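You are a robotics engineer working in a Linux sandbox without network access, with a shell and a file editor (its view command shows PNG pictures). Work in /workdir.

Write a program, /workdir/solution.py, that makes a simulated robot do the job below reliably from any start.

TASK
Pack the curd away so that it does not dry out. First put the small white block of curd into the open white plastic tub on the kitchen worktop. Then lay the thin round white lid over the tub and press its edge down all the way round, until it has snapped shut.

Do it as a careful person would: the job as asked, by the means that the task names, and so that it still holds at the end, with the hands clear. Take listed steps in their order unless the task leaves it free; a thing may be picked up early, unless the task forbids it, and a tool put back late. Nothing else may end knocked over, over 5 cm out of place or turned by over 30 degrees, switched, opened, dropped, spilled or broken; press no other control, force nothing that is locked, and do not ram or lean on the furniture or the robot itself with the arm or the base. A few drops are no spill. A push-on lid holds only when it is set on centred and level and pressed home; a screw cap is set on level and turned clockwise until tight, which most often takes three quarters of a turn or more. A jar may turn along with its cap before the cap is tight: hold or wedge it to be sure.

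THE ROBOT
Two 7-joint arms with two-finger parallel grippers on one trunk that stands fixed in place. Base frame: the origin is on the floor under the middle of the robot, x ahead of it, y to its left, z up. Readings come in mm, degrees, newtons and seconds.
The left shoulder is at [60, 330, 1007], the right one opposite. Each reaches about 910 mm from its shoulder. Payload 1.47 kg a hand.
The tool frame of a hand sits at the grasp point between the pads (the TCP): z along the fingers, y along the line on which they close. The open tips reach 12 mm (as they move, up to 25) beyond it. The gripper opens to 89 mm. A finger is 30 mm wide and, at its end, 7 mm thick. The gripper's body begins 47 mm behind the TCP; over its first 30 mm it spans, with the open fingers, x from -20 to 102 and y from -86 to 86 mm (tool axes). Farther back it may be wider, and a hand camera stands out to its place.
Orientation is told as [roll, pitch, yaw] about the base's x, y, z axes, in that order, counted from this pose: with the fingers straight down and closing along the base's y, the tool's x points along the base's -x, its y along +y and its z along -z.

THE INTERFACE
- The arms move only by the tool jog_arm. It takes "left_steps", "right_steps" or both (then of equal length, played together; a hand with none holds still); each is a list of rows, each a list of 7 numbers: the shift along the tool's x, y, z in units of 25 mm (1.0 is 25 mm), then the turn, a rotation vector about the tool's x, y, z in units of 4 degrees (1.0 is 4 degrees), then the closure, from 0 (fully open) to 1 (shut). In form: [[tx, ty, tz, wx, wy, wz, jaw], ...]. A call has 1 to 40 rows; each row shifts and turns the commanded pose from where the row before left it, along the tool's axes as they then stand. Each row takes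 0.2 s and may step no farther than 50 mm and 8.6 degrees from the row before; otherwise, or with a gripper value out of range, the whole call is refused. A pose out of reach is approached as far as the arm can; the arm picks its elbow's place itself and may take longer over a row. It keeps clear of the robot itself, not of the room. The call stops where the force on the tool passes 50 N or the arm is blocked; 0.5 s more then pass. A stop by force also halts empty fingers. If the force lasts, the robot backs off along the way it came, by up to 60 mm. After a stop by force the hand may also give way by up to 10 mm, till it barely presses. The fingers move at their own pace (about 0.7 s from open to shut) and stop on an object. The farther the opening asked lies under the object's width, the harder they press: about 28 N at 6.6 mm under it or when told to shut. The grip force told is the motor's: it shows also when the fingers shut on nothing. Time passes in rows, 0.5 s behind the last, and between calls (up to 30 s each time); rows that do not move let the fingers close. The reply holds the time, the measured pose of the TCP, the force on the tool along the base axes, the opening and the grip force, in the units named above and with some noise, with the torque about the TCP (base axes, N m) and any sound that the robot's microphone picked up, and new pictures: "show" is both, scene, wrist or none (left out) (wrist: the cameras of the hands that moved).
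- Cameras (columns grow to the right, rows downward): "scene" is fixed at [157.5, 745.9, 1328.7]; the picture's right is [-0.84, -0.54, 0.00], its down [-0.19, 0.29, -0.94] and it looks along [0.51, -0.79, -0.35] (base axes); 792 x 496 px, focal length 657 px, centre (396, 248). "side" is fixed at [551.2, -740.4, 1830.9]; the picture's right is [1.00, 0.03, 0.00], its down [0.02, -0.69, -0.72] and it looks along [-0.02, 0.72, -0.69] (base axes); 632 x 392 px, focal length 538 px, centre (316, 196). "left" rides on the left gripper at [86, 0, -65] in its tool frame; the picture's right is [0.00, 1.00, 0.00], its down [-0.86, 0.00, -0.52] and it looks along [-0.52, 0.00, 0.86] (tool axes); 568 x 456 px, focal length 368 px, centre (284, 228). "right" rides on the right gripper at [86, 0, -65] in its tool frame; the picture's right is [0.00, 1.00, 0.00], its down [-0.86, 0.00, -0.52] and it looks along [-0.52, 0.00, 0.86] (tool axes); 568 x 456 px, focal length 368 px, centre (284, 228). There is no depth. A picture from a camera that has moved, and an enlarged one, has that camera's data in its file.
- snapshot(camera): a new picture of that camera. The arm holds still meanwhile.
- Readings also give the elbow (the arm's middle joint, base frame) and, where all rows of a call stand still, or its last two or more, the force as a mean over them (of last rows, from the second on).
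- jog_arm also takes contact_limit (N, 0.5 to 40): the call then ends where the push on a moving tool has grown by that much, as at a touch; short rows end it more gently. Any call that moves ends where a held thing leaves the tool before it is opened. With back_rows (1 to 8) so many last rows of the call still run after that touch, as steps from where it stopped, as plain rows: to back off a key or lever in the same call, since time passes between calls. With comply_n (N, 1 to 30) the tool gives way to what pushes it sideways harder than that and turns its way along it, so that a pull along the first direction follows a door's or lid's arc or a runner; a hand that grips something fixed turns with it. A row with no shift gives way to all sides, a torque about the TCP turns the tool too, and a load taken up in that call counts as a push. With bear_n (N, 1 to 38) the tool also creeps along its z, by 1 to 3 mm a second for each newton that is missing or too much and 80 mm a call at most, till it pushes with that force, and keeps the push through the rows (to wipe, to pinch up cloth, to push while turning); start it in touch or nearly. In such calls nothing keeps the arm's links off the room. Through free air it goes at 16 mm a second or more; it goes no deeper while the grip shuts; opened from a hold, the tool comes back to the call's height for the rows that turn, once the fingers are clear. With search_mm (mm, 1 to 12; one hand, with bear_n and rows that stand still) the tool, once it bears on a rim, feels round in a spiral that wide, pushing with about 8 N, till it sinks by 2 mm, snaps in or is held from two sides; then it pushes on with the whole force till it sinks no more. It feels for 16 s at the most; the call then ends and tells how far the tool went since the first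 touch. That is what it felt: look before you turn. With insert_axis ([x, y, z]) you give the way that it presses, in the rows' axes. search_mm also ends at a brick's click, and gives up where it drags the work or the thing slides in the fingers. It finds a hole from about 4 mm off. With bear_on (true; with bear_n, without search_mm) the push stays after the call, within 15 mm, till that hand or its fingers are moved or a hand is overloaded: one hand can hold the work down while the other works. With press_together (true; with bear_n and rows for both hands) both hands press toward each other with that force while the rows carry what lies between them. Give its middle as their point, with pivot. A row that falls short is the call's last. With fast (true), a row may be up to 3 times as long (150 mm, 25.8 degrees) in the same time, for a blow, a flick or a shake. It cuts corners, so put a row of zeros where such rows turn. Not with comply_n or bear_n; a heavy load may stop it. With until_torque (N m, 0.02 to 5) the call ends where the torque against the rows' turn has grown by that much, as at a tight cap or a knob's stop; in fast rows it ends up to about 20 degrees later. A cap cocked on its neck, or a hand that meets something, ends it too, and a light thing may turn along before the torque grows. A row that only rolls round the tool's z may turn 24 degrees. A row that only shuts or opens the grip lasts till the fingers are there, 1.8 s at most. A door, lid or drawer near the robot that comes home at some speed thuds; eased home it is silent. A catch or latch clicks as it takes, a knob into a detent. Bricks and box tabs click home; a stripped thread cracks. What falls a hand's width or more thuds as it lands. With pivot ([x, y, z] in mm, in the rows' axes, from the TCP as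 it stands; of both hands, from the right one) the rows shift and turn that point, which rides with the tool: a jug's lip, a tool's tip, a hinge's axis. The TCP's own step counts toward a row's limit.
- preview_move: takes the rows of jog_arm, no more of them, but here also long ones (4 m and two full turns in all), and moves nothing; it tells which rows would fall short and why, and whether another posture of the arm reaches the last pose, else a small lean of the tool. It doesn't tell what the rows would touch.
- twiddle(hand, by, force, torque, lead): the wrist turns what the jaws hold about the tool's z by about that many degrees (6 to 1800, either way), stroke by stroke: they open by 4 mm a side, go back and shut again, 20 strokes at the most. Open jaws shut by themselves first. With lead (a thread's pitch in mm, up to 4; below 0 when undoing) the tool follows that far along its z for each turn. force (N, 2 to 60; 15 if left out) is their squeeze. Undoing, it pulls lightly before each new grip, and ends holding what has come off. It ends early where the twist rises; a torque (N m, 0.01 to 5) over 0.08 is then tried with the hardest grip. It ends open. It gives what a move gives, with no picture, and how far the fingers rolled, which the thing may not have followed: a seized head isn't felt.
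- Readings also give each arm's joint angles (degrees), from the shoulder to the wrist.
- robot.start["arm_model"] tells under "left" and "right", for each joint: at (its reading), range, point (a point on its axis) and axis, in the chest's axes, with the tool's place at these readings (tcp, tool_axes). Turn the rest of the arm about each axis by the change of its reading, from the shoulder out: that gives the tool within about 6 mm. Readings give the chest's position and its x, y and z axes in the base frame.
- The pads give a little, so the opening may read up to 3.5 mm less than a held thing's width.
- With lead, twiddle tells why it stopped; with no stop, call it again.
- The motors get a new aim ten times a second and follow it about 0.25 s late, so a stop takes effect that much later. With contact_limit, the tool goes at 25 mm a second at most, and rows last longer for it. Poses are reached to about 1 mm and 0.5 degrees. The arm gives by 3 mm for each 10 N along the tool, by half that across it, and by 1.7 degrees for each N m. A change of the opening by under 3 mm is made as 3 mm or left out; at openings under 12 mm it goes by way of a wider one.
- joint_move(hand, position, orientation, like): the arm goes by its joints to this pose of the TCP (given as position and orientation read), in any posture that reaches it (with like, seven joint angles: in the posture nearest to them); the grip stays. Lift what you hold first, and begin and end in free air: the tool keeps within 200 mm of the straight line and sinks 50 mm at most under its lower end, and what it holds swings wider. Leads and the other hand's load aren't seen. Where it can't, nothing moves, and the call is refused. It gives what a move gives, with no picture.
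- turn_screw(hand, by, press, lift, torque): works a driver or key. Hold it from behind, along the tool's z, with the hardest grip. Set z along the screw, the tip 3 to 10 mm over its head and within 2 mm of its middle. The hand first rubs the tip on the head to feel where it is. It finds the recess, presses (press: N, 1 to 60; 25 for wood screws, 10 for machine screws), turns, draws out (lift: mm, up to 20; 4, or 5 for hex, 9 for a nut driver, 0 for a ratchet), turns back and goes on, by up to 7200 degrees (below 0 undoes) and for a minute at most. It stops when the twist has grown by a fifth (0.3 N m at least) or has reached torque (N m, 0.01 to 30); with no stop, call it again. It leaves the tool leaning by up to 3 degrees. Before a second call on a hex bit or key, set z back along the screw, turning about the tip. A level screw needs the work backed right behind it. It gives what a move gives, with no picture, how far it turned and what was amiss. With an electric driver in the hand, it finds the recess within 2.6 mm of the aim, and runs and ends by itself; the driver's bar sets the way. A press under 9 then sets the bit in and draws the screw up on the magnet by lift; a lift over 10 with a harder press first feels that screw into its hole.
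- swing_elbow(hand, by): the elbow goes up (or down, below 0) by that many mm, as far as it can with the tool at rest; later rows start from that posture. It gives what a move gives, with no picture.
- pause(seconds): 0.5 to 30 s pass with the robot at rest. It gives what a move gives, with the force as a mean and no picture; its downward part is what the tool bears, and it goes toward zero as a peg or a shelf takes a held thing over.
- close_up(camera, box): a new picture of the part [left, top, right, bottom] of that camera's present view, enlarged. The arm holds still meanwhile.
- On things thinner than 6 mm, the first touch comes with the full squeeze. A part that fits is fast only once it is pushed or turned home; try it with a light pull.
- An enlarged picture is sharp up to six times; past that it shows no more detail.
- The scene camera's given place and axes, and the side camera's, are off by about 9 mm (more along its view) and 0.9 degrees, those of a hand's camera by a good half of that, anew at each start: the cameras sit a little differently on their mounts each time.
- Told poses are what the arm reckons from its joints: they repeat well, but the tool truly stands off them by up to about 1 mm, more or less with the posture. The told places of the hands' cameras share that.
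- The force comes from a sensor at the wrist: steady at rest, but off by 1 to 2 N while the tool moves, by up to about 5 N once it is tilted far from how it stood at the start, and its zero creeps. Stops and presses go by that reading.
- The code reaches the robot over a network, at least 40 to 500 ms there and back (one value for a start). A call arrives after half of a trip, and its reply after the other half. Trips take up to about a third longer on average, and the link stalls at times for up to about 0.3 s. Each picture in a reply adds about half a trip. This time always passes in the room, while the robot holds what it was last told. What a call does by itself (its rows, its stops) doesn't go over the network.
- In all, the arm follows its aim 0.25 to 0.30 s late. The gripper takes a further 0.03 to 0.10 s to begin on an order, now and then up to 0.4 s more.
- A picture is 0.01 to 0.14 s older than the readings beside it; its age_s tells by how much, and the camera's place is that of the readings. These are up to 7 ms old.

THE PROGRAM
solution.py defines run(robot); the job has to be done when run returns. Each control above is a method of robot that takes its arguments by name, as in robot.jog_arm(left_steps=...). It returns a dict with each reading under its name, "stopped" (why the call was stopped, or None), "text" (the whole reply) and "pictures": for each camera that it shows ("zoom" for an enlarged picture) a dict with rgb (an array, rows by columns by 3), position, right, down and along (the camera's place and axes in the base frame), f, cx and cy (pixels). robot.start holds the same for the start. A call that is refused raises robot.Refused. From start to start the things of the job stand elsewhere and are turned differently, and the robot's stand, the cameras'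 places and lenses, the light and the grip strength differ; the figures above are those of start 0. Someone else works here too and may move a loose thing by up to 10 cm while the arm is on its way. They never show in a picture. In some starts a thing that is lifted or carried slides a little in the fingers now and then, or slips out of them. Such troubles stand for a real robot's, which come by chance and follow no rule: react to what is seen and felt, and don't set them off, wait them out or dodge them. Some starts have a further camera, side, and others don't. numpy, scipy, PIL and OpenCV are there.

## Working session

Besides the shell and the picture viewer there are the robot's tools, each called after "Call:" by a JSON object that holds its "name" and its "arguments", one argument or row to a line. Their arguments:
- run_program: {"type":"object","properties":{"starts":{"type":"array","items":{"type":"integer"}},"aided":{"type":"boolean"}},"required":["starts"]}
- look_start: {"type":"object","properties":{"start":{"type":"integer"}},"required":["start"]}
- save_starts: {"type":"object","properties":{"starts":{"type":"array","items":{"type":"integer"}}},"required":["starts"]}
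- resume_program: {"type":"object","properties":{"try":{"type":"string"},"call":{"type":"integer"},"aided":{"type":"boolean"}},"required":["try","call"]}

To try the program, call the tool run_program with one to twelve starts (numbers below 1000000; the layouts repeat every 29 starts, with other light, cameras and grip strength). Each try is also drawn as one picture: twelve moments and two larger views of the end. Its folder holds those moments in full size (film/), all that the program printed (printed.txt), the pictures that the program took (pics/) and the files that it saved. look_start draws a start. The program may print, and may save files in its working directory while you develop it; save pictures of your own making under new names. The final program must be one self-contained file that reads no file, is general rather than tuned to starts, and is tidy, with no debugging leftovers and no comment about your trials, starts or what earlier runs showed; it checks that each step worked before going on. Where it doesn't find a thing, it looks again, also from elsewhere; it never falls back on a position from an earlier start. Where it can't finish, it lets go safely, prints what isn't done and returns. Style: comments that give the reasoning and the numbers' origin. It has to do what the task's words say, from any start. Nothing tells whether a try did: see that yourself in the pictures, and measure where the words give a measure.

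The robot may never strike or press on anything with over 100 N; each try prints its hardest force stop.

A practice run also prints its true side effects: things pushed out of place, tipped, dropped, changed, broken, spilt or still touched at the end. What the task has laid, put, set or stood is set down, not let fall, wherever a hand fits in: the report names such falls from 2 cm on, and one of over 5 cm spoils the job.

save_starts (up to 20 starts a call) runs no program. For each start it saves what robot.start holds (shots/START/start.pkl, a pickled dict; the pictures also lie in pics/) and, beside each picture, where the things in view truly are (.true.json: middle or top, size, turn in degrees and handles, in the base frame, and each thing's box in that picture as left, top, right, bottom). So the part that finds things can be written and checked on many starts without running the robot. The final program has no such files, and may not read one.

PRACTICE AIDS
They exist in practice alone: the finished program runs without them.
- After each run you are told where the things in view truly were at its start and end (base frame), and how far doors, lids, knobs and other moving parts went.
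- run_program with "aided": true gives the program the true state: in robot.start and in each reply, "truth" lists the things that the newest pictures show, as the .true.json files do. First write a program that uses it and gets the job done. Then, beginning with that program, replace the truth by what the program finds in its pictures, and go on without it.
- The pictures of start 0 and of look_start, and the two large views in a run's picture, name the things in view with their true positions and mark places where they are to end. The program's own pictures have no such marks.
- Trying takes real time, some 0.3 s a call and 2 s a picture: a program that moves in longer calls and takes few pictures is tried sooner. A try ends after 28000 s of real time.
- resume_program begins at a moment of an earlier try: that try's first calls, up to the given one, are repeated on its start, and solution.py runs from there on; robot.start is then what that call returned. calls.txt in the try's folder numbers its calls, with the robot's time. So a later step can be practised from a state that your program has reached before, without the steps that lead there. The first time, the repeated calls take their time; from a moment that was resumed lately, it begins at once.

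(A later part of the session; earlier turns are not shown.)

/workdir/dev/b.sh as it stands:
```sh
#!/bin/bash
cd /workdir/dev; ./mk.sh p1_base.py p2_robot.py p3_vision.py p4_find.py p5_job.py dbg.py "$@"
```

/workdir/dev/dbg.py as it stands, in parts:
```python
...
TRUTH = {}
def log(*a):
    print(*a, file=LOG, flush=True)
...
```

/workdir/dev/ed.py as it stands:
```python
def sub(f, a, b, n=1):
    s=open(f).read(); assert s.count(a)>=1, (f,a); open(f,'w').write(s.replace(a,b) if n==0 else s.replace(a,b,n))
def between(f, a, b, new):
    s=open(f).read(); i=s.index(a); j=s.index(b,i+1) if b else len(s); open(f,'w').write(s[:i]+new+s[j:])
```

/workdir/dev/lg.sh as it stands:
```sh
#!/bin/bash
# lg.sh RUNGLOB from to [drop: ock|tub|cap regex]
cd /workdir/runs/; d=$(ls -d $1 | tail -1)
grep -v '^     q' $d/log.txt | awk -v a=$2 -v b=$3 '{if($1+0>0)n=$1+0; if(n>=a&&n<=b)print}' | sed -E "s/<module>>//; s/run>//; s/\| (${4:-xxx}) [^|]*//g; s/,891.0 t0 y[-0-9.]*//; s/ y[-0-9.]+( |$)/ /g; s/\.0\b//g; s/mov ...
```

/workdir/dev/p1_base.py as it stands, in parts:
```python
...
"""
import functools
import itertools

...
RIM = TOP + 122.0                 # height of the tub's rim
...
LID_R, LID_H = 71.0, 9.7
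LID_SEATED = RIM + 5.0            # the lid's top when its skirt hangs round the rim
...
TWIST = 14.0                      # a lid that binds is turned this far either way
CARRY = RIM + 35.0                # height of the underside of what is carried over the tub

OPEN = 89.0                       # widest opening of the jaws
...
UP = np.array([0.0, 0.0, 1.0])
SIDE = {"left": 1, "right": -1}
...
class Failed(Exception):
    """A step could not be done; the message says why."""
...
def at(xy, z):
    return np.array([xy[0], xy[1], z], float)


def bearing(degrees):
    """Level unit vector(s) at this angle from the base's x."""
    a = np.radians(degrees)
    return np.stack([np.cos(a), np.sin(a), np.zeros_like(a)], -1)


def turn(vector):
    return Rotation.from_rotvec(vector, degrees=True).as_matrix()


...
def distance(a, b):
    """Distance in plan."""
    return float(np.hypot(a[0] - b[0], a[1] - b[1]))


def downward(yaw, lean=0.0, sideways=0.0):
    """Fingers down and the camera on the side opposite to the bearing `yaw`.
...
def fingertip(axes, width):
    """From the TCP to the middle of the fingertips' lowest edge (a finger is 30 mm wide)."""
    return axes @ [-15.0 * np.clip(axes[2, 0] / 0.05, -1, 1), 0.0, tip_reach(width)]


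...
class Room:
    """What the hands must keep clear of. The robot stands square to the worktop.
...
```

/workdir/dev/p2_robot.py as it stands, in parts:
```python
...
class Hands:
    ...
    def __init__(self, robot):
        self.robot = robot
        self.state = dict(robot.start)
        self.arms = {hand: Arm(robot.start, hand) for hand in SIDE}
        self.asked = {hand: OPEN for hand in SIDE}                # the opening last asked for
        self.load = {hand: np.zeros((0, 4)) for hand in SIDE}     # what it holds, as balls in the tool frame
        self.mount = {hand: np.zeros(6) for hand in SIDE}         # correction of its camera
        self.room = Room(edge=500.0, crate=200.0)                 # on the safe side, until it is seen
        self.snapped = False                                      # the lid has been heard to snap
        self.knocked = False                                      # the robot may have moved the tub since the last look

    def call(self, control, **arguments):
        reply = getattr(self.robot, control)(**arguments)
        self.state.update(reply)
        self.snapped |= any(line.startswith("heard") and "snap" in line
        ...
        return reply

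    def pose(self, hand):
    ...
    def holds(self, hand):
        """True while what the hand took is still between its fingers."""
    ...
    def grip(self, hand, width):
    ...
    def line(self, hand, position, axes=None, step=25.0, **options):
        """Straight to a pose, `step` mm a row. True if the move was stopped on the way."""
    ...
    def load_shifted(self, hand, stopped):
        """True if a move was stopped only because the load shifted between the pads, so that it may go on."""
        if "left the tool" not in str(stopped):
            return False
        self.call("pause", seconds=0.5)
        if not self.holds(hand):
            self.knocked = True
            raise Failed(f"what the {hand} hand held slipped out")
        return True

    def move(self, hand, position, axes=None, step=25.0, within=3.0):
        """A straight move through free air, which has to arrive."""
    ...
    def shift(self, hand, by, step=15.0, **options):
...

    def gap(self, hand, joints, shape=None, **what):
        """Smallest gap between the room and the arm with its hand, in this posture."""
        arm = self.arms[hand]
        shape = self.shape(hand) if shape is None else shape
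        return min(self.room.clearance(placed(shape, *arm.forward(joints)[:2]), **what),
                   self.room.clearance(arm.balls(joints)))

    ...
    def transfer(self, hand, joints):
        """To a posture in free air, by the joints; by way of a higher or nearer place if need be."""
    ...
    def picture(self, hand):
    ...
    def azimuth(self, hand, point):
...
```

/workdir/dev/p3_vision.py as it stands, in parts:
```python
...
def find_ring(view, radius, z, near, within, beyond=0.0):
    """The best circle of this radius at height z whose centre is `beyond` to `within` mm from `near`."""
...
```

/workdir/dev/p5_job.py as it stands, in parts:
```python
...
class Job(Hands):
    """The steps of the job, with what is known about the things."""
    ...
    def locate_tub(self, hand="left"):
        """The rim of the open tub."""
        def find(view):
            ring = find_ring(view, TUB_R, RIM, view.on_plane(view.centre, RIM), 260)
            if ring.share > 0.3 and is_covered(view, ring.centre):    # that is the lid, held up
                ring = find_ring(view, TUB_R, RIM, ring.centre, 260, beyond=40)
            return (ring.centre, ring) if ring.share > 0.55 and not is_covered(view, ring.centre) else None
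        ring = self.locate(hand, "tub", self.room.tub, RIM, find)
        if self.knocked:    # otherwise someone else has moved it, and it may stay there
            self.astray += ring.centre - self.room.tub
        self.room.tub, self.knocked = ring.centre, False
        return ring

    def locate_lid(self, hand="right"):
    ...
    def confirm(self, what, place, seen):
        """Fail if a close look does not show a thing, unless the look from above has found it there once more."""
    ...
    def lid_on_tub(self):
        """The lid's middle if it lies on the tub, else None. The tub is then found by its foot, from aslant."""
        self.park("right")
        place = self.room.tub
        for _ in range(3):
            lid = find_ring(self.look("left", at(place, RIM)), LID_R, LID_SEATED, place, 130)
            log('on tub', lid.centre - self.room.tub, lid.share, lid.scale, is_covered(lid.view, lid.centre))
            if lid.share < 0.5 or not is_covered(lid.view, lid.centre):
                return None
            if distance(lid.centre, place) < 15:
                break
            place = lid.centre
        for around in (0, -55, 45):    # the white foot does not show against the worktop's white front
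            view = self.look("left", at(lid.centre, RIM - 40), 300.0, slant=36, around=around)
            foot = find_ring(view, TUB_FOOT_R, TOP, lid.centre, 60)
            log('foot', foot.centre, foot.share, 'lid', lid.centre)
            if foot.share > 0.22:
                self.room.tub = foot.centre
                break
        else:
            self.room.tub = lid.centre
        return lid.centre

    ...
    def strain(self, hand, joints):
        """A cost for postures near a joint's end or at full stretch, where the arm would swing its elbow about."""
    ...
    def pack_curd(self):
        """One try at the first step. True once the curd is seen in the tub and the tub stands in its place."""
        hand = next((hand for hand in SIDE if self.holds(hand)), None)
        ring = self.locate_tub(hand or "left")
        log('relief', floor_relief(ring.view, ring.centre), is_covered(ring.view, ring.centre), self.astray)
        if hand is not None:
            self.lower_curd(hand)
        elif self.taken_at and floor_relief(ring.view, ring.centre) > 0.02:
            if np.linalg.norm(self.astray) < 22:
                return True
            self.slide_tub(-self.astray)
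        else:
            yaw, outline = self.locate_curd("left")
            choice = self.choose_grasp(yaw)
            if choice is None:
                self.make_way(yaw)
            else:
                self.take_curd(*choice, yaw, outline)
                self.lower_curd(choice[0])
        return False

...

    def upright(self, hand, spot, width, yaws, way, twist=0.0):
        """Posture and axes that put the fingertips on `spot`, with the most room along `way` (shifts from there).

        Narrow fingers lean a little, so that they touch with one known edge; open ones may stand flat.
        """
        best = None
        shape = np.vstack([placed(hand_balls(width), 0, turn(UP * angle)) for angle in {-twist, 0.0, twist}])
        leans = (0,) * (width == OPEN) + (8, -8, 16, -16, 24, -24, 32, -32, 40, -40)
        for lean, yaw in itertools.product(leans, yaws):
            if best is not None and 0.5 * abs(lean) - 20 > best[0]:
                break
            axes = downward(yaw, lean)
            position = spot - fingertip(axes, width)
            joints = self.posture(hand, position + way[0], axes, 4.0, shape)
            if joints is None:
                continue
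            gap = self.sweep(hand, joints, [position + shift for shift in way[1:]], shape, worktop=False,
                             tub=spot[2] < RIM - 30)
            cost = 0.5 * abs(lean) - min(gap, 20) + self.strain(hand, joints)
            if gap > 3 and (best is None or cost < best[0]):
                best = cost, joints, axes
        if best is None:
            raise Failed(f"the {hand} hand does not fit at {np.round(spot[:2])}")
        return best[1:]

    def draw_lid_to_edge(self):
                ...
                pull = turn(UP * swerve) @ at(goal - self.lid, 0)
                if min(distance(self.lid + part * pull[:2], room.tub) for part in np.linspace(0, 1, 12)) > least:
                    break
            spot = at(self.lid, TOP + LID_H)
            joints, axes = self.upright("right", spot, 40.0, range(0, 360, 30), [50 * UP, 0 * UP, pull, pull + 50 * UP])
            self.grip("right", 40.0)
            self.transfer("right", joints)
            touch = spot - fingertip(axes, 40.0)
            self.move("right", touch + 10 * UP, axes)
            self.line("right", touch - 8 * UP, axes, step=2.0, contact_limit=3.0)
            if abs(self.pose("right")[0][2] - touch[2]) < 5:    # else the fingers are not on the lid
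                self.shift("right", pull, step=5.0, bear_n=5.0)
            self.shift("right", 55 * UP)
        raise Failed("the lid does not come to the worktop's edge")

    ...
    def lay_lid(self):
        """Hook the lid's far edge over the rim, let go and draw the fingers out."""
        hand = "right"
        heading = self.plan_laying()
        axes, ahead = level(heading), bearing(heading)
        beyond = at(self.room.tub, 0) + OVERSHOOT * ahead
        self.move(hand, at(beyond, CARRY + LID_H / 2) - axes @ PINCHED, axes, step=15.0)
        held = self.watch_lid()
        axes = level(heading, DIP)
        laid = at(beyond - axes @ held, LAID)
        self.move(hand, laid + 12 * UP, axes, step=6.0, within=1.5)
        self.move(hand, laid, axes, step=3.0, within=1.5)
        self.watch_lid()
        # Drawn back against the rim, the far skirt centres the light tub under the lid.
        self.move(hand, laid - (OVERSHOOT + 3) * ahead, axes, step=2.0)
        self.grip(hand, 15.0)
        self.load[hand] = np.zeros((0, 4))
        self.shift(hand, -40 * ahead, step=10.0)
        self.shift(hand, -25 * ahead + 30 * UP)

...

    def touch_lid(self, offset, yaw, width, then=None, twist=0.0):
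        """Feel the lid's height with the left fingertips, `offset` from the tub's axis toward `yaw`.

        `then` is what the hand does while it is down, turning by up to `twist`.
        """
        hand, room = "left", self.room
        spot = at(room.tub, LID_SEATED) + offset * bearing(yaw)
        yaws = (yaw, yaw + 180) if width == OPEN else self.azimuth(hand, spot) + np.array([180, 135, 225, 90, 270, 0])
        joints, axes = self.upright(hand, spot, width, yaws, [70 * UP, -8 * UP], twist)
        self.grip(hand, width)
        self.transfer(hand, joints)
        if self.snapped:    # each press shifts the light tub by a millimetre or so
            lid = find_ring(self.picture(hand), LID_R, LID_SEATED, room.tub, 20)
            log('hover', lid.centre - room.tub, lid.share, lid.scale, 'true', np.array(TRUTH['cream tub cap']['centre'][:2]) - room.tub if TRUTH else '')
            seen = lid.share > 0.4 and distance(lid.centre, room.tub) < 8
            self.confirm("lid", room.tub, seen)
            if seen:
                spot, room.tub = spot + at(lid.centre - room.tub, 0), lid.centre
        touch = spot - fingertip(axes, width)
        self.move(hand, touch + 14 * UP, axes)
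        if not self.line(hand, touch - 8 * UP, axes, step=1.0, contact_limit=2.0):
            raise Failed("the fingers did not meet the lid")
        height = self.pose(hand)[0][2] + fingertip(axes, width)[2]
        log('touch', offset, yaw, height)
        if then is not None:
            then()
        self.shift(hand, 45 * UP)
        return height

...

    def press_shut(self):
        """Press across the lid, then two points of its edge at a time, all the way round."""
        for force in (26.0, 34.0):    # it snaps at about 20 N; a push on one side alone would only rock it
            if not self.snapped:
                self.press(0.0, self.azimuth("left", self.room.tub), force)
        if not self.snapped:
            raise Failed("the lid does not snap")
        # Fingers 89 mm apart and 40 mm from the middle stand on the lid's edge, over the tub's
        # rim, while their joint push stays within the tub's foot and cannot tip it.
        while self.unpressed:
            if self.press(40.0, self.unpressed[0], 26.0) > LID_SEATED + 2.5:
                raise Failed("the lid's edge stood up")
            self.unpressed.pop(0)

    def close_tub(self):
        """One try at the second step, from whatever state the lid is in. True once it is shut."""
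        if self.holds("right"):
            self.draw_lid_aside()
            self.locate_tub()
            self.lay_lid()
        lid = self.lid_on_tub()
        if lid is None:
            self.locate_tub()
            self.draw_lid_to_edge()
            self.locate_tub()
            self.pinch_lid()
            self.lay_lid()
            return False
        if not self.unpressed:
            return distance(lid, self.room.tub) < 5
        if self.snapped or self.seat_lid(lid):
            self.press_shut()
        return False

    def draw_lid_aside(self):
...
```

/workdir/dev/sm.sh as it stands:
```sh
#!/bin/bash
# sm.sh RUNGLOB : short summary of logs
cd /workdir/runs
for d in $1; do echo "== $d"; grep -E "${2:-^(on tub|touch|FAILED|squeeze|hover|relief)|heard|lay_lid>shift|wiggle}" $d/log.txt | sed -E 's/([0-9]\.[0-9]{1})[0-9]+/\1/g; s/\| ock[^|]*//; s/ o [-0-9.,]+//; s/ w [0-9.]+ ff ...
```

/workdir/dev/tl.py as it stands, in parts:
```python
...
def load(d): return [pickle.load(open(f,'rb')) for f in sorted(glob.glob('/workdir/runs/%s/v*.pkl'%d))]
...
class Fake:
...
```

Call:
{"name": "resume_program", "arguments": {
  "try": "033_start15",
  "call": 123,
  "aided": true
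}}

```text
start 15: the program crashed; ended at 248 s after 15 calls; force stops 0; side effects: none; picture: runs/042_start15/film.png
truly, at the start (base frame, mm): curd block middle [791.0, 89.0, 850.0], turned -37.0 degrees; cream tub middle [633.0, 80.0, 891.0], turned -30.0 degrees
truly, at the end (base frame, mm): cream tub middle [621.0, 92.0, 891.0], turned -36.0 degrees; cream tub cap middle [621.0, 92.0, 951.0], turned -179.0 degrees; stereo tuning knob middle [777.0, 203.0, 1020.0], turned to 0.0 degrees (shut 0.0, open 270.0); far cassette flap middle [781.0, 233.0, 911.0], turned to -0.0 degrees (shut 0.0, open 38.0); stereo volume knob middle [777.0, 298.0, 1020.0], turned to 0.0 degrees (shut 0.0, open 240.0); middle kitchen drawer middle [707.0, 110.0, 725.0], slid to 0.0 (shut 0.0, open 343.0); near cassette flap middle [781.0, 363.0, 911.0], turned to -0.0 degrees (shut 0.0, open 38.0); stereo middle [919.0, 298.0, 998.0], turned -90.0 degrees
truly, parts that move: stereo tuning knob turns from 0 (shut) to 270 (open) degrees: 0 at the start, 0 to 0 on the way, 0 at the end; stereo volume knob turns from 0 (shut) to 240 (open) degrees: 0 at the start, 0 to 0 on the way, 0 at the end; far cassette flap turns from 0 (shut) to 38 (open) degrees: -0 at the start, -0 to -0 on the way, -0 at the end; near cassette flap turns from 0 (shut) to 38 (open) degrees: -0 at the start, -0 to -0 on the way, -0 at the end; middle kitchen drawer slides from 0 (shut) to 343 (open) mm: 0 at the start, 0 to 0 on the way, 0 at the end
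0 [623.4  92.6 981.9] [-0.2, 0.1, -0.4] [625.0, 92.0, 956.0] 4 -179.0 [624.0, 92.0] -35.0 rel 13.5 False
touch [624.9  92.6 973.4] [-0.5, 0.4, 0.2] [625.0, 92.0, 956.0] 3 -179.0 [624.0, 92.0] -35.0 rel 13.5 False
7 [623.8  92.6 971.7] [-0.2, -0.3, 1.3] [625.0, 93.0, 955.0] 2 -174.0 [624.0, 93.0] -35.0 rel 18.5 False
7 [623.2  92.7 971. ] [0.0, 0.5, 1.9] [624.0, 92.0, 952.0] 0 -167.0 [624.0, 93.0] -35.0 rel 3.0 False
7 [622.7  92.  970.8] [0.1, -0.3, 2.3] [623.0, 93.0, 952.0] 0 -162.0 [623.0, 93.0] -34.0 rel 7.0 False
7 [622.5  92.2 970.9] [1.1, 0.1, 2.3] [623.0, 95.0, 952.0] 0 -157.0 [623.0, 95.0] -31.0 rel 9.0 False
-7 [621.6  91.9 970.9] [-0.6, 0.2, 1.9] [623.0, 94.0, 952.0] 0 -162.0 [623.0, 94.0] -33.0 rel 6.0 False
-7 [621.3  93.2 971.2] [-0.4, 0.7, 2.3] [623.0, 94.0, 952.0] 0 -167.0 [623.0, 94.0] -33.0 rel 1.0 False
-7 [620.8  93.2 971.1] [-0.6, 0.9, 2.5] [623.0, 94.0, 952.0] 0 -175.0 [623.0, 94.0] -33.0 rel 15.5 False
-7 [620.8  93.2 971. ] [-0.3, 1.4, 3.1] [624.0, 92.0, 952.0] 0 -179.0 [624.0, 92.0] -36.0 rel 14.5 False
press [623.4  93.5 966.5] [-1.0, 2.4, 20.9] [624.0, 92.0, 951.0] 0 -179.0 [624.0, 92.0] -36.0 rel 14.5 True
Traceback (most recent call last):
  File "solution.py", line 1491, in run
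    j.shift(h, 40 * UP); st('up')
    ~~~~~~~^^^^^^^^^^^^
  File "solution.py", line 369, in shift
    return self.line(hand, self.pose(hand)[0] + by, step=step, **options)
           ~~~~~~~~~^^^^^^^^^^^^^^^^^^^^^^^^^^^^^^^^^^^^^^^^^^^^^^^^^^^^^
  File "solution.py", line 345, in line
    if not self.load_shifted(hand, stopped):
           ~~~~~~~~~~~~~~~~~^^^^^^^^^^^^^^^
  File "solution.py", line 356, in load_shifted
    raise Failed(f"what the {hand} hand held slipped out")
<run_path>.Failed: what the left hand held slipped out
```

```bash
cd /workdir/runs/042_start15 && tail -7 log.txt | cut -c1-260 | sed -E 's/\| ock.*//'
```

```text
10 <module>>run>line l t238 p 621.3,93.2,971.2 o 2.4,-0.2,110.5 F -0.4,0.7,2.3 w 88.9 ff 0.7  | tub 623.0,94.0,891.0 t0 y-33.0 | cap 623.0,94.0,952.0 t0 y-167.0
11 <module>>run>line l t239 p 620.8,93.2,971.1 o 2.3,0.1,103.0 F -0.6,0.9,2.5 w 88.9 ff 0.7  | tub 623.0,94.0,891.0 t0 y-33.0 | cap 623.0,94.0,952.0 t0 y-175.0
12 <module>>run>line l t240 p 620.8,93.2,971.0 o 2.2,-0.1,96.1 F -0.3,1.4,3.1 w 88.9 ff 0.5  | tub 624.0,92.0,891.0 t0 y-36.0 | cap 624.0,92.0,952.0 t0 y-179.0
13 run>shift>line l t245 p 623.4,93.5,966.5 o 1.1,0.3,96.1 F -1.0,2.4,20.9 w 90.0 ff 2.5  | tub 624.0,92.0,891.0 t0 y-36.0 | cap 624.0,92.0,951.0 t0 y-179.0
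   >> ['heard: snap']
14 run>shift>line l t246 p 620.8,92.6,989.2 o 2.4,0.0,96.0 F -0.2,-0.3,0.5 w 88.9 ff 0.0 STOP | tub 621.0,92.0,891.0 t0 y-36.0 | cap 621.0,92.0,951.0 t0 y-179.0
   >> ['stopped in row 4 (left hand): the held thing left the tool; the commanded pose is now the measured one']
```

```bash
cd /workdir/dev && cat ed.py && python3 - <<'E'
from ed import *
f='p5_job.py'
between(f,"    def touch_lid(self","    def press_shut(self)",'''    @contextlib.contextmanager
    def on_lid(self, offset, width, yaws=None, tilt=np.eye(3), twist=0.0, pull=np.zeros(3)):
        """Stand the left fingertips on the lid, `offset` from the tub's axis, and give its height there.

        Room is kept for the hand to `twist` and `pull` while it is down; afterward it is lifted.
        """
        hand, room = "left", self.room
        spot = at(room.tub, LID_SEATED) + offset
        if yaws is None:
            yaws = self.azimuth(hand, spot) + np.array([180, 135, 225, 90, 270, 0])
        joints, axes = self.upright(hand, spot, width, yaws, [70 * UP, -8 * UP, pull], tilt, twist)
        self.grip(hand, width)
        self.transfer(hand, joints)
        if self.snapped:    # each press shifts the light tub by a millimetre or so
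            lid = find_ring(self.picture(hand), LID_R, LID_SEATED, room.tub, 20)
            log('hover', lid.centre - room.tub, lid.share, lid.scale, 'true', np.array(TRUTH['cream tub cap']['centre'][:2]) - room.tub if TRUTH else '')
            seen = lid.share > 0.4 and distance(lid.centre, room.tub) < 8
            self.confirm("lid", room.tub, seen)
            if seen:
                spot += at(lid.centre - room.tub, 0)
                self.note_tub(lid.centre)
        if not self.touch_down(hand, spot - fingertip(axes, width), axes):
            raise Failed("the fingers did not meet the lid")
        self.knocked = True
        log('touch', offset[:2], self.pose(hand)[0][2] + fingertip(axes, width)[2])
        yield self.pose(hand)[0][2] + fingertip(axes, width)[2]
        self.shift(hand, 45 * UP)

    def lid_height(self, offset):
        with self.on_lid(offset, 20.0) as height:
            return height

    def seat_lid(self, lid):
        """One try at making the lid's skirt drop all round the rim. True if it has.

        The skirt has under 1 mm of play and binds at some turns. Until it drops, it hangs outside
        the rim on one side and lies on it, 5 mm higher, on the other. With a fingertip on either side,
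        the lid is drawn toward the middle and twisted to and fro, so lightly that the tub stays behind.
        """
        off = at(lid - self.room.tub, 0)
        if np.linalg.norm(off) < 4:    # too little for the camera to tell the side: feel for it
            if self.lid_height(np.zeros(3)) < LID_SEATED + 2:
                return True
            ways = bearing(np.arange(0, 360, 90.0))
            off = -np.array([self.lid_height(48 * way) for way in ways]) @ ways
            off /= np.linalg.norm(off) + 1e-6
        low, length = np.degrees(np.arctan2(off[1], off[0])), np.linalg.norm(off)
        yaws = low + 90 + np.array([0, 180, 20, -20, 200, 160, 40, -40, 220, 140])
        tilt = turn(2.5 * bearing(low + 90))    # keeps the low side of the skirt 3 mm under the rim
        with self.on_lid(off / 2, OPEN, yaws, tilt, TWIST, -off):
            axis, (position, axes) = at(self.room.tub, 0), self.pose("left")
            for pull, angle in ((0.0, 0.0), (1.0, TWIST), (3.0, -TWIST), (4.0, 0.0)):
                spin = turn(UP * angle)
                goal = axis + spin @ (position - axis) - (length + pull) * bearing(low)
                self.rub("left", goal, spin @ axes, 1.4, step=0.7)
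        return False

    def draw_tub(self, by):
        """Slide the covered tub under both open fingertips; at 5 N, the lid takes it along."""
        with self.on_lid(np.zeros(3), OPEN, pull=at(by, 0)):
            position, axes = self.pose("left")
            self.rub("left", position + at(by, 0), axes, 5.0, step=3.0)

    def press(self, offset, side, force):
        """Press straight down with both open fingertips, `offset` toward `side`; gives the lid's height before it."""
        if bearing(side)[0] < 0:    # the push has to stay over the worktop
            offset = min(offset, max(self.room.tub[0] - self.room.edge - 15, 0) / -bearing(side)[0])
        with self.on_lid(offset * bearing(side), OPEN, (side, side + 180)) as height:
            met = self.shift("left", -24 * UP, step=1.0, contact_limit=force)
            if not met and self.state["left_contact_force"][2] < force / 2:
                raise Failed("the lid gave way under the fingers")
        return height

''')
sub(f,'''    def upright(self, hand, spot, width, yaws, way, twist=0.0):
        """Posture and axes that put the fingertips on `spot`, with the most room along `way` (shifts from there).

        Narrow fingers lean a little, so that they touch with one known edge; open ones may stand flat.
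        """''','''    def upright(self, hand, spot, width, yaws, way, tilt=np.eye(3), twist=0.0):
        """Posture and axes that put the fingertips on `spot`, with the most room along `way` (shifts from there).

        The first `yaws` are preferred. Narrow fingers lean a little, so that they touch with one known
        edge; open ones may stand flat.
        """''')
sub(f,'''        for lean, yaw in itertools.product(leans, yaws):
            if best is not None and 0.5 * abs(lean) - 20 > best[0]:
                break
            axes = downward(yaw, lean)''','''        for lean, (rank, yaw) in itertools.product(leans, enumerate(yaws)):
            if best is not None and 0.5 * (abs(lean) + rank) - 20 > best[0]:
                continue
            axes = tilt @ downward(yaw, lean)''')
sub(f,"cost = 0.5 * abs(lean) - min(gap, 20) + self.strain(hand, joints)","cost = 0.5 * (abs(lean) + rank) - min(gap, 20) + self.strain(hand, joints)")
sub(f,'''            self.move("right", touch + 10 * UP, axes)
            self.line("right", touch - 8 * UP, axes, step=2.0, contact_limit=3.0)
            if abs(self.pose("right")[0][2] - touch[2]) < 5:    # else the fingers are not on the lid
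                self.shift("right", pull, step=5.0, bear_n=5.0)
''','''            self.touch_down("right", touch, axes)
            position = self.pose("right")[0]
            if abs(position[2] - touch[2]) < 5:    # else the fingers are not on the lid
                self.rub("right", position + pull, axes, 5.0, step=5.0)
''')
sub(f,'''        if self.knocked:    # otherwise someone else has moved it, and it may stay there
            self.astray += ring.centre - self.room.tub
        self.room.tub, self.knocked = ring.centre, False
        return ring
''','''        self.note_tub(ring.centre)
        return ring

    def note_tub(self, place):
        if self.knocked:    # otherwise someone else has moved it, and it may stay there
            self.astray += place - self.room.tub
        self.room.tub, self.knocked = place, False
''')
sub(f,'''                self.room.tub = foot.centre
                break
        else:
            self.room.tub = lid.centre
''','''                break
        self.note_tub(foot.centre if foot.share > 0.22 else lid.centre)
''')
sub(f,'''        # Drawn back against the rim, the far skirt centres the light tub under the lid.
''','''        # Drawn back against the rim, the far skirt centres the light tub under the lid.
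        self.knocked = True
''')
sub(f,'''        if not self.unpressed:
            return distance(lid, self.room.tub) < 5
        if self.snapped or self.seat_lid(lid):
            self.press_shut()
        return False
''','''        log('astray', self.astray)
        if np.linalg.norm(self.astray) > ASTRAY and distance(lid, self.room.tub) < 15:
            self.draw_tub(-self.astray)
        elif not self.unpressed:
            return distance(lid, self.room.tub) < 5
        elif self.snapped or self.seat_lid(lid):
            self.press_shut()
        return False
''')
sub(f,"if np.linalg.norm(self.astray) < 22:","if np.linalg.norm(self.astray) < ASTRAY:")
f='p1_base.py'
sub(f,"import functools\n","import contextlib\nimport functools\n")
sub(f,"CARRY = RIM + 35.0 ","ASTRAY = 22.0                     # a tub that the robot has moved farther than this is slid back\nCARRY = RIM + 35.0 ")
f='p2_robot.py'
sub(f,'''        self.room = Room(edge=500.0''','''        self.zero = {hand: 0.0 for hand in SIDE}                  # the push that it reads in free air
        self.room = Room(edge=500.0''')
sub(f,'''        if not self.holds(hand):
            self.knocked = True''','''        if len(self.load[hand]) > 0 and not self.holds(hand):
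            self.load[hand], self.knocked = np.zeros((0, 4)), True''')
sub(f,'''    def gap(self, hand, joints, shape=None''','''    def touch_down(self, hand, position, axes):
        """Come down slowly on something that is expected under this pose. True if it was met."""
        self.move(hand, position + 14 * UP, axes)
        self.zero[hand] = -axes[:, 2] @ self.call("pause", seconds=0.5)[hand + "_contact_force"]
        return self.line(hand, position - 8 * UP, axes, step=1.0, contact_limit=2.0)

    def rub(self, hand, goal, axes, force, step):
        """After touch_down: go on level to this place, bearing down with `force`."""
        bear = float(max(force + self.zero[hand], 1.0))
        self.line(hand, at(goal, self.pose(hand)[0][2]), axes, step, bear_n=bear)

    def gap(self, hand, joints, shape=None''')
E
./b.sh && cat > t26.py <<'E'
from tl import *
import tl
tl.log=lambda *a: None
L=pickle.load(open('L.pkl','rb'))
for k in range(29):
    j=Job(Fake(k)); tub=np.array(L[k]['tub']); e=575 if k in (10,20,16,24,25) else 522
    j.room=Room(e,tub[1]+260,tub[1]+50); j.room.tub=tub
    out=[]
    for low in (-20,0,30,90,135):
        yaws = low + 90 + np.array([0, 180, 20, -20, 200, 160, 40, -40, 220, 140])
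        try:
            q,A=j.upright('left',at(tub,LID_SEATED),OPEN,yaws,[70*UP,-8*UP,0*UP],turn(2.5*bearing(low+90)),TWIST)
            out.append('%2.0f/%3.0f'%(np.degrees(np.arccos(-A[2,2])),(np.degrees(np.arctan2(A[1,1],A[0,1]))-low+90)%180-90))
        except Failed: out.append('NONE')
    print(k,tub,out)
E
time python3 t26.py
```

```text
def sub(f, a, b, n=1):
    s=open(f).read(); assert s.count(a)>=1, (f,a); open(f,'w').write(s.replace(a,b) if n==0 else s.replace(a,b,n))
def between(f, a, b, new):
    s=open(f).read(); i=s.index(a); j=s.index(b,i+1) if b else len(s); open(f,'w').write(s[:i]+new+s[j:])
0 [632.  72.] [' 3/  0', ' 2/  0', ' 2/ -0', ' 2/ -0', ' 2/  0']
1 [642.  -3.] ['15/ 20', '16/  0', ' 8/ -0', ' 8/ -0', ' 2/  0']
2 [638.  61.] [' 3/  0', ' 2/  0', ' 2/ -0', ' 2/ -0', ' 2/  0']
3 [648. 125.] [' 3/  0', ' 2/  0', ' 2/ -0', ' 3/-20', ' 2/  0']
4 [605. 157.] [' 3/  0', ' 2/  0', ' 2/ -0', ' 2/  0', ' 2/  0']
5 [575.  26.] [' 3/  0', ' 2/  0', ' 2/ -0', ' 2/  0', ' 2/  0']
6 [686. 129.] [' 7/-40', ' 7/-40', ' 3/ 40', ' 2/ 20', ' 2/  0']
7 [612.  57.] [' 3/  0', ' 2/  0', ' 2/ -0', ' 2/  0', ' 2/  0']
8 [661. 103.] [' 3/  0', ' 3/-20', ' 2/ 20', ' 2/ -0', ' 2/  0']
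9 [603.  77.] [' 3/  0', ' 2/  0', ' 2/ -0', ' 2/  0', ' 2/  0']
10 [747. -57.] ['NONE', '38/ 40', '38/ 40', '32/ -0', '34/-40']
11 [602.  22.] [' 3/  0', ' 2/  0', ' 2/ -0', ' 2/  0', ' 2/  0']
12 [670. 122.] [' 3/  0', ' 3/-20', ' 3/-40', ' 2/ -0', ' 2/  0']
13 [656. 111.] [' 3/  0', ' 2/  0', ' 2/ 20', ' 2/ -0', ' 2/  0']
14 [626. -28.] ['15/ 20', '16/  0', ' 8/ -0', ' 8/ -0', ' 2/  0']
15 [633.  80.] [' 3/  0', ' 2/  0', ' 2/ -0', ' 2/ -0', ' 2/  0']
16 [701.  24.] ['22/ 40', '23/ 20', '15/ 20', '16/ -0', '18/-40']
17 [676.  33.] ['15/-40', '30/-40', '23/ 20', ' 8/ -0', ' 9/-20']
18 [611. 156.] [' 3/  0', ' 2/  0', ' 2/ -0', ' 2/  0', ' 2/  0']
19 [669. 157.] [' 3/  0', ' 3/-20', ' 3/-40', ' 2/ 20', ' 2/  0']
20 [821. 145.] ['NONE', 'NONE', 'NONE', 'NONE', 'NONE']
21 [640.  50.] [' 3/  0', ' 2/  0', ' 2/ -0', ' 2/ -0', ' 2/  0']
22 [677.  33.] ['15/-40', '30/-40', '23/ 20', ' 8/ -0', ' 9/-20']
23 [650. 158.] [' 3/  0', ' 2/  0', ' 2/ -0', ' 2/ 20', ' 2/  0']
24 [712.  11.] ['30/-40', '22/ 40', '23/ 20', '17/-20', '25/-20']
25 [728.  44.] ['30/-40', '30/ 40', '23/ 20', '24/ -0', '25/-20']
26 [641. 146.] [' 3/  0', ' 2/  0', ' 2/ -0', ' 3/-20', ' 2/  0']
27 [670. 139.] [' 3/  0', ' 3/-20', ' 3/-40', ' 2/ 20', ' 2/  0']
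28 [664. 207.] [' 3/  0', ' 3/-20', ' 2/ 20', ' 2/ 20', ' 2/  0']
real	0m19.080s
user	0m19.028s
sys	0m0.100s
```

Call:
{"name": "run_program", "arguments": {
  "starts": [10,20,15,24],
  "aided": true
}}

```text
start 10: the program ran to its end; ended at 414 s after 247 calls; force stops 0; side effects: none; picture: runs/043_start10/film.png
truly, at the start (base frame, mm): curd block middle [734.0, 174.0, 850.0], turned -174.0 degrees; cream tub middle [747.0, -57.0, 891.0], turned 102.0 degrees; honey jar lid middle [660.0, 391.0, 936.0], turned -120.0 degrees; cream tub cap middle [680.0, -300.0, 835.0], turned 180.0 degrees; low crate middle [685.0, 481.0, 915.0], turned -90.0 degrees
truly, at the end (base frame, mm): curd block middle [769.0, -62.0, 854.0], turned -16.0 degrees; cheese tub top [742.0, -54.0, 834.0], turned 91.0 degrees; cream tub middle [742.0, -54.0, 891.0], turned 91.0 degrees; honey jar lid middle [660.0, 391.0, 936.0], turned -120.0 degrees; honey jar middle [660.0, 391.0, 883.0], turned -120.0 degrees; low crate middle [685.0, 481.0, 915.0], turned -90.0 degrees
truly, parts that move: stereo tuning knob turns from 0 (shut) to 270 (open) degrees: 0 at the start, 0 to 0 on the way, 0 at the end; far cassette flap turns from 0 (shut) to 38 (open) degrees: -0 at the start, -0 to -0 on the way, -0 at the end; stereo volume knob turns from 0 (shut) to 240 (open) degrees: 0 at the start, 0 to 0 on the way, 0 at the end; stereo power knob turns from 0 (shut) to 70 (open) degrees: 0 at the start, 0 to 0 on the way, 0 at the end; near cassette flap turns from 0 (shut) to 38 (open) degrees: -0 at the start, -0 to -0 on the way, -0 at the end; far kitchen drawer slides from 0 (shut) to 343 (open) mm: 0 at the start, 0 to 0 on the way, 0 at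 the end; middle kitchen drawer slides from 0 (shut) to 343 (open) mm: 0 at the start, 0 to 0 on the way, 0 at the end; near kitchen drawer slides from 0 (shut) to 343 (open) mm: 0 at the start, 0 to 0 on the way, 0 at the end
Trying again: the tub is no longer where it was.
Trying again: the left hand does not fit at [774. -32.].
Trying again: the left hand does not fit at [776. -33.].
Trying again: the left hand does not fit at [776. -33.].
Trying again: the left hand does not fit at [777. -33.].
Trying again: the left hand does not fit at [776. -33.].
Trying again: the left hand does not fit at [776. -33.].
Trying again: the left hand does not fit at [776. -33.].
Trying again: the left hand does not fit at [776. -33.].
Trying again: the left hand does not fit at [776. -33.].
Trying again: the left hand does not fit at [776. -33.].
Trying again: the left hand does not fit at [777. -33.].
Trying again: the left hand does not fit at [776. -33.].
Trying again: the left hand does not fit at [776. -33.].
Trying again: the left hand does not fit at [776. -33.].
Trying again: the left hand does not fit at [776. -33.].
Trying again: the left hand does not fit at [777. -33.].
Not done: lay the lid on and press it shut. The last trouble: the left hand does not fit at [777. -33.].

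start 20: the program ran to its end; ended at 278 s after 181 calls; force stops 0; side effects: none; picture: runs/043_start20/film.png
truly, at the start (base frame, mm): curd block middle [707.0, 321.0, 850.0], turned 149.0 degrees; cream tub middle [821.0, 145.0, 891.0], turned -117.0 degrees
truly, at the end (base frame, mm): curd block middle [855.0, 143.0, 853.0], turned -101.0 degrees; cheese tub top [825.0, 144.0, 834.0], turned -117.0 degrees; cream tub middle [825.0, 144.0, 891.0], turned -117.0 degrees; honey jar lid middle [660.0, 616.0, 936.0], turned -120.0 degrees; honey jar middle [660.0, 616.0, 883.0], turned -120.0 degrees
truly, parts that move: far kitchen drawer slides from 0 (shut) to 343 (open) mm: 0 at the start, 0 to 0 on the way, 0 at the end; stereo tuning knob turns from 0 (shut) to 270 (open) degrees: 0 at the start, 0 to 0 on the way, 0 at the end; stereo volume knob turns from 0 (shut) to 240 (open) degrees: 0 at the start, 0 to 0 on the way, 0 at the end; far cassette flap turns from 0 (shut) to 38 (open) degrees: -0 at the start, -0 to -0 on the way, -0 at the end; stereo power knob turns from 0 (shut) to 70 (open) degrees: 0 at the start, 0 to 0 on the way, 0 at the end; near cassette flap turns from 0 (shut) to 38 (open) degrees: -0 at the start, -0 to -0 on the way, -0 at the end; middle kitchen drawer slides from 0 (shut) to 343 (open) mm: 0 at the start, 0 to 0 on the way, 0 at the end; fourth wall cupboard door turns from 0 (shut) to 100 (open) degrees: 0 at the start, 0 to 0 on the way, 0 at the end
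Trying again: what the left hand held slipped out.
Trying again: the tub stands where the lid cannot be brought.
Trying again: the tub stands where the lid cannot be brought.
Trying again: the tub stands where the lid cannot be brought.
Trying again: the tub stands where the lid cannot be brought.
Trying again: the tub stands where the lid cannot be brought.
Trying again: the tub stands where the lid cannot be brought.
Trying again: the tub stands where the lid cannot be brought.
Trying again: the tub stands where the lid cannot be brought.
Trying again: the tub stands where the lid cannot be brought.
Trying again: the tub stands where the lid cannot be brought.
Trying again: the tub stands where the lid cannot be brought.
Trying again: the tub stands where the lid cannot be brought.
Trying again: the tub stands where the lid cannot be brought.
Trying again: the tub stands where the lid cannot be brought.
Trying again: the tub stands where the lid cannot be brought.
Trying again: the tub stands where the lid cannot be brought.
Trying again: the tub stands where the lid cannot be brought.
Trying again: the tub stands where the lid cannot be brought.
Not done: lay the lid on and press it shut. The last trouble: the tub stands where the lid cannot be brought.

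start 15: the program ran to its end; ended at 149 s after 95 calls; force stops 0; side effects: none; picture: runs/043_start15/film.png
truly, at the start (base frame, mm): curd block middle [791.0, 89.0, 850.0], turned -37.0 degrees; cream tub middle [633.0, 80.0, 891.0], turned -30.0 degrees
truly, at the end (base frame, mm): curd block middle [791.0, 89.0, 850.0], turned -37.0 degrees; cheese tub top [633.0, 80.0, 834.0], turned -30.0 degrees; cream tub middle [633.0, 80.0, 891.0], turned -30.0 degrees; low crate middle [635.0, 608.0, 915.0], turned -90.0 degrees; stereo volume knob middle [777.0, 298.0, 1020.0], turned to 0.0 degrees (shut 0.0, open 240.0)
truly, parts that move: far kitchen drawer slides from 0 (shut) to 343 (open) mm: 0 at the start, 0 to 0 on the way, 0 at the end; stereo tuning knob turns from 0 (shut) to 270 (open) degrees: 0 at the start, 0 to 0 on the way, 0 at the end; stereo volume knob turns from 0 (shut) to 240 (open) degrees: 0 at the start, 0 to 0 on the way, 0 at the end; far cassette flap turns from 0 (shut) to 38 (open) degrees: -0 at the start, -0 to -0 on the way, -0 at the end; stereo power knob turns from 0 (shut) to 70 (open) degrees: 0 at the start, 0 to 0 on the way, 0 at the end; near cassette flap turns from 0 (shut) to 38 (open) degrees: -0 at the start, -0 to -0 on the way, -0 at the end; middle kitchen drawer slides from 0 (shut) to 343 (open) mm: 0 at the start, 0 to 0 on the way, 0 at the end
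Trying again: no free way for the left arm.
Trying again: no free way for the left arm.
Trying again: no free way for the left arm.
Trying again: no free way for the left arm.
Trying again: no free way for the left arm.
Trying again: no free way for the left arm.
Trying again: no free way for the left arm.
Trying again: no free way for the left arm.
Trying again: no free way for the left arm.
Trying again: no free way for the left arm.
Trying again: no free way for the left arm.
Trying again: no free way for the left arm.
Not done: put the curd into the tub; lay the lid on and press it shut. The last trouble: no free way for the left arm.

start 24: the program ran to its end; ended at 313 s after 158 calls; force stops 0; side effects: none; picture: runs/043_start24/film.png
truly, at the start (base frame, mm): curd block middle [695.0, 307.0, 850.0], turned 100.0 degrees; cream tub middle [712.0, 11.0, 891.0], turned 0.0 degrees; cream tub cap middle [630.0, -150.0, 835.0], turned 180.0 degrees
truly, at the end (base frame, mm): curd block middle [716.0, -11.0, 854.0], turned 60.0 degrees; cream tub middle [707.0, 9.0, 891.0], turned 1.0 degrees; honey jar lid middle [610.0, 499.0, 936.0], turned -120.0 degrees; honey jar middle [610.0, 499.0, 883.0], turned -120.0 degrees; low crate middle [635.0, 589.0, 915.0], turned -90.0 degrees; stereo power knob middle [777.0, 374.0, 1020.0], turned to 0.0 degrees (shut 0.0, open 70.0); stereo volume knob middle [777.0, 279.0, 1020.0], turned to 0.0 degrees (shut 0.0, open 240.0)
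truly, parts that move: far kitchen drawer slides from 0 (shut) to 343 (open) mm: 0 at the start, 0 to 0 on the way, 0 at the end; stereo tuning knob turns from 0 (shut) to 270 (open) degrees: 0 at the start, 0 to 0 on the way, 0 at the end; stereo volume knob turns from 0 (shut) to 240 (open) degrees: 0 at the start, 0 to 0 on the way, 0 at the end; stereo power knob turns from 0 (shut) to 70 (open) degrees: 0 at the start, 0 to 0 on the way, 0 at the end; far cassette flap turns from 0 (shut) to 38 (open) degrees: -0 at the start, -0 to -0 on the way, -0 at the end; near cassette flap turns from 0 (shut) to 38 (open) degrees: -0 at the start, -0 to -0 on the way, -0 at the end; middle kitchen drawer slides from 0 (shut) to 343 (open) mm: 0 at the start, 0 to 0 on the way, 0 at the end
The curd is in the tub; the lid has snapped shut and is pressed down all the way round.
```

```bash
cd /workdir/dev && ./lg.sh 043_start15 22 42 'cap|ock|tub' | cut -c1-170; ./sm.sh '043_start24 043_start10' '^(on tub|touch|FAILED|astray|foot)|heard|lay_lid>shift|rub' | head -50; ./lg.sh 043_start20 60 135 'xxx' | grep -E "FAILED|pinch_lid|lay_lid|locate_tub" | head -20
```

```text
22 calibrate>look>picture l t39 p 541,114.1,1103.7 o 0.1,53.2,156.1 F 0.2,-0.5,-0.2 w 88.9 ff 0.1  
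23 locate>look>transfer l t41 p 600.4,88,1132.4 o 0,31.4,156 F -0.1,-0.3,0.2 w 88.9 ff 0.1  
24 locate>look>picture l t41 p 600.4,88,1132.4 o 0,31.4,156 F -0.1,-0.3,0.2 w 88.9 ff 0.1  
relief 0.009699402377009392 False [0. 0.]
25 locate>look>transfer l t44 p 756.9,81.6,1030.9 o -0.1,31.3,179.9 F 0,0,0.3 w 88.9 ff 0  
26 locate>look>picture l t44 p 756.9,81.6,1030.9 o -0.1,31.3,179.9 F 0,0,0.3 w 88.9 ff 0  
27 pack_curd>take_curd>grip l t47 p 756.9,81.5,1030.2 o -0.1,31.3,179.9 F -0.3,-0.1,0.2 w 82.1 ff 0  
FAILED no free way for the left arm
28 locate>look>transfer l t49 p 596.7,95.8,1132.2 o -0.3,31.2,156.4 F 0.3,-0.1,0.1 w 82.1 ff 0.1  
29 locate>look>grip l t51 p 596.9,95.6,1132 o -0.2,31.1,156.4 F 0.2,-0.2,0.3 w 88.9 ff 0.1  
30 locate>look>picture l t51 p 596.9,95.6,1132 o -0.2,31.1,156.4 F 0.2,-0.2,0.3 w 88.9 ff 0.1  
relief 0.009894847869873047 False [0. 0.]
31 locate>look>transfer l t52 p 753,89.3,1030.2 o 0.1,30.8,179.9 F -0.3,0.3,-0.1 w 88.9 ff 0  
32 locate>look>picture l t52 p 753,89.3,1030.2 o 0.1,30.8,179.9 F -0.3,0.3,-0.1 w 88.9 ff 0  
33 pack_curd>take_curd>grip l t56 p 753.1,89.4,1029.9 o 0.1,31,179.8 F -0.1,-0.4,0 w 82.1 ff 0.1  
FAILED no free way for the left arm
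34 locate>look>transfer l t58 p 597.1,96.4,1132.3 o 0.1,31.2,156.4 F 0,-0.4,0.1 w 82.1 ff 0  
35 locate>look>grip l t59 p 597.2,96.3,1132.3 o 0.2,31.2,156.4 F 0.1,-0.4,-0.1 w 88.9 ff 0.1  
36 locate>look>picture l t59 p 597.2,96.3,1132.3 o 0.2,31.2,156.4 F 0.1,-0.4,-0.1 w 88.9 ff 0.1  
relief 0.01019834540784359 False [0. 0.]
37 locate>look>transfer l t61 p 753.4,88.4,1030.3 o 0.1,30.9,180 F 0.7,-0.4,0.3 w 88.9 ff 0.1  
38 locate>look>picture l t61 p 753.4,88.4,1030.3 o 0.1,30.9,180 F 0.7,-0.4,0.3 w 88.9 ff 0.1  
39 pack_curd>take_curd>grip l t65 p 753.4,88.8,1029.8 o 0.1,31.1,-180 F 0,0.1,0.1 w 82.1 ff 0  
FAILED no free way for the left arm
40 locate>look>transfer l t67 p 597.4,96.4,1131.7 o -0.2,31.1,156.4 F -0.3,-0.1,-0.3 w 82.1 ff 0.1  
41 locate>look>grip l t68 p 597.6,96.4,1131.7 o -0.1,31.1,156.4 F 0,-0.1,-0.3 w 88.9 ff 0.1  
42 locate>look>picture l t68 p 597.6,96.4,1131.7 o -0.1,31.1,156.4 F 0,-0.1,-0.3 w 88.9 ff 0.1  
relief 0.010131454095244408 False [0. 0.]
== 043_start24
on tub [ 0 -0] 1 0.9 False
64 draw_lid_to_edge>rub>line r t111 p 564.1,-148.9,864.6 | tub 712,11 y0 | cap 564,-149,835 t0 y179
88 lay_lid>shift>line r t152 p 584.3,12.6,977.1 | tub 705,10 y1 | cap 707,11,955 t2 y179
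89 lay_lid>shift>line r t154 p 558.7,12.4,1006.5 | tub 705,10 y1 | cap 707,11,955 t2 y179
on tub [-6 -0.3] 1 0.9 True
foot [704.3 9.9] 0.3 lid [705.7 11.5]
astray [-7.3 -2]
touch [0. 0.] 958; touch [ 0. -0.] 958.8;  >> ['heard: snap']
touch [ 34.6 -20. ] 953.9; touch [40. 0.] 954; touch [34.6 20. ] 954.2; touch [-34.6 -20. ] 954.4; touch [-4.0e+01 4.8e-15] 954.2; touch [-34.6 20. ] 954.5; on tub [-0.2 -1.2] 1 0.9 True
foot [706.2 8.7] 0.3 lid [706.4 9.7]
astray [-5.5 -3.2]

== 043_start10
FAILED the tub is no longer where it was
on tub [-0.2 -0.1] 1 0.9 False
80 draw_lid_to_edge>rub>line r t137 p 611.3,-293.8,864.8 | tub 746,-58 y101 | cap 614,-305,835 t0 y-180
104 lay_lid>shift>line r t179 p 622.4,-23.1,977.6 | tub 742,-56 y101 | cap 743,-57,956 t4 y180
105 lay_lid>shift>line r t181 p 598.1,-16.4,1007.6 | tub 742,-56 y101 | cap 743,-57,956 t4 y180
on tub [-4.3 1] 1 0.9 True
foot [741.8 -55.6] 0.3 lid [740.5 -55.3]
astray [-3.1 0.7]
touch [0. 0.] 961; touch [48. 0.] 957.6; touch [2.9e-15 4.8e+01] 961.5; touch [-4.8e+01 5.8e-15] 961.4; touch [-8.8e-15 -4.8e+01] 957.9; touch [ 0.3 -0.3] 960.8; 141 seat_lid>rub>line l t248 p 746.4,-55.3,979.6 | tub 742,-56 y101 | cap 742,-57,956 t2 y180
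142 seat_lid>rub>line l t250 p 744.9,-52.2,979.4 | tub 741,-55 y107 | cap 741,-56,956 t2 y-170
143 seat_lid>rub>line l t251 p 742.7,-54.4,979.3 | tub 741,-54 y87 | cap 742,-56,956 t2 y168
144 seat_lid>rub>line l t253 p 742.9,-51.5,978.4 | tub 740,-52 y91 | cap 740,-54,955 t2 y178
on tub [-3.1 3.8] 1 0.9 True
foot [740.1 -51.7] 0.3 lid [738.6 -51.8 ]
astray [-4.8 4.6]
touch [0. 0.] 958.9; touch [ 0. -0.] 957.2;  >> ['heard: snap']
touch [ 34.6 -20. ] 955.9; touch [40. 0.] 955.7; FAILED the left hand does not fit at [774. -32.]
on tub [ 0.8 -1.1] 1 0.9 True
foot [741.6 -52.9 ] 0.3 lid [739.9 -52.8]
astray [-3.3 3.4]
FAILED the left hand does not fit at [776. -33.]
on tub [-1.5 0] 1 0.9 True
foot [740.9 -52.8] 0.3 lid [740 -52.8]
astray [-3.3 3.4]
FAILED the left hand does not fit at [776. -33.]
on tub [-0.8 0.1 ] 1 0.9 True
foot [742 -52.6] 0.3 lid [740.1 -52.6]
astray [-3.3 3.4]
FAILED the left hand does not fit at [777. -33.]
on tub [-2.2 -0] 1 0.9 True
foot [741.5 -52.9] 0.3 lid [739.8 -52.7]
astray [-3.3 3.4]
FAILED the left hand does not fit at [776. -33.]
on tub [-1.6 0.2] 1 0.9 True
foot [741.5 -53] 0.3 lid [739.9 -52.7]
astray [-3.3 3.4]
111 close_tub>pinch_lid>grip r t191 p 399.9,-450.2,1190.1 o -0.1,20.2,-180 F -0.3,-0.5,-0.2 w 34.7 ff 0.1  | ock 855,143,853 t176 | tub 825,144 | cap 605,-98,835 t0 
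112 close_tub>pinch_lid>transfer r t194 p 470.1,-97.9,834.9 o 90,0.1,-89.9 F -0.5,-1.6,-0.3 w 34.7 ff 0.1  | ock 855,143,853 t176 | tub 825,144 | cap 605,-98,835 t0 
113 close_tub>pinch_lid>line r t197 p 521.7,-98.2,834.8 o 90,0,-90 F -0.4,-0.7,-0.1 w 34.7 ff 0.1  | ock 855,143,853 t176 | tub 825,144 | cap 605,-98,835 t0 
114 pinch_lid>mv r t198 p 520.5,-98.1,835.1 o 90,0.1,-89.9 F -0.7,-0.5,-0.2 w 34.7 ff 0.1  | ock 855,143,853 t176 | tub 825,144 | cap 605,-98,835 t0 
115 close_tub>pinch_lid>grip r t200 p 520.5,-98.1,835.1 o 90,0.1,-89.9 F -0.6,-0.3,-0.1 w 9.6 ff 22.2  | ock 855,143,853 t176 | tub 825,144 | cap 605,-98,835 t0 
116 pinch_lid>mv r t202 p 520,-98.5,859.2 o 90,0.1,-90 F 0,-0.6,-0.3 w 9.6 ff 22  | ock 855,143,853 t176 | tub 825,144 | cap 605,-98,859 t0 
117 pinch_lid>mv r t205 p 580.8,-97.4,992.9 o 89.9,-0.3,-90 F -0.3,-1,-0.6 w 9.1 ff 21.7  | ock 855,143,853 t176 | tub 825,144 | cap 665,-97,993 t1 
FAILED the tub stands where the lid cannot be brought
FAILED the tub stands where the lid cannot be brought
FAILED the tub stands where the lid cannot be brought
FAILED the tub stands where the lid cannot be brought
FAILED the tub stands where the lid cannot be brought
FAILED the tub stands where the lid cannot be brought
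```

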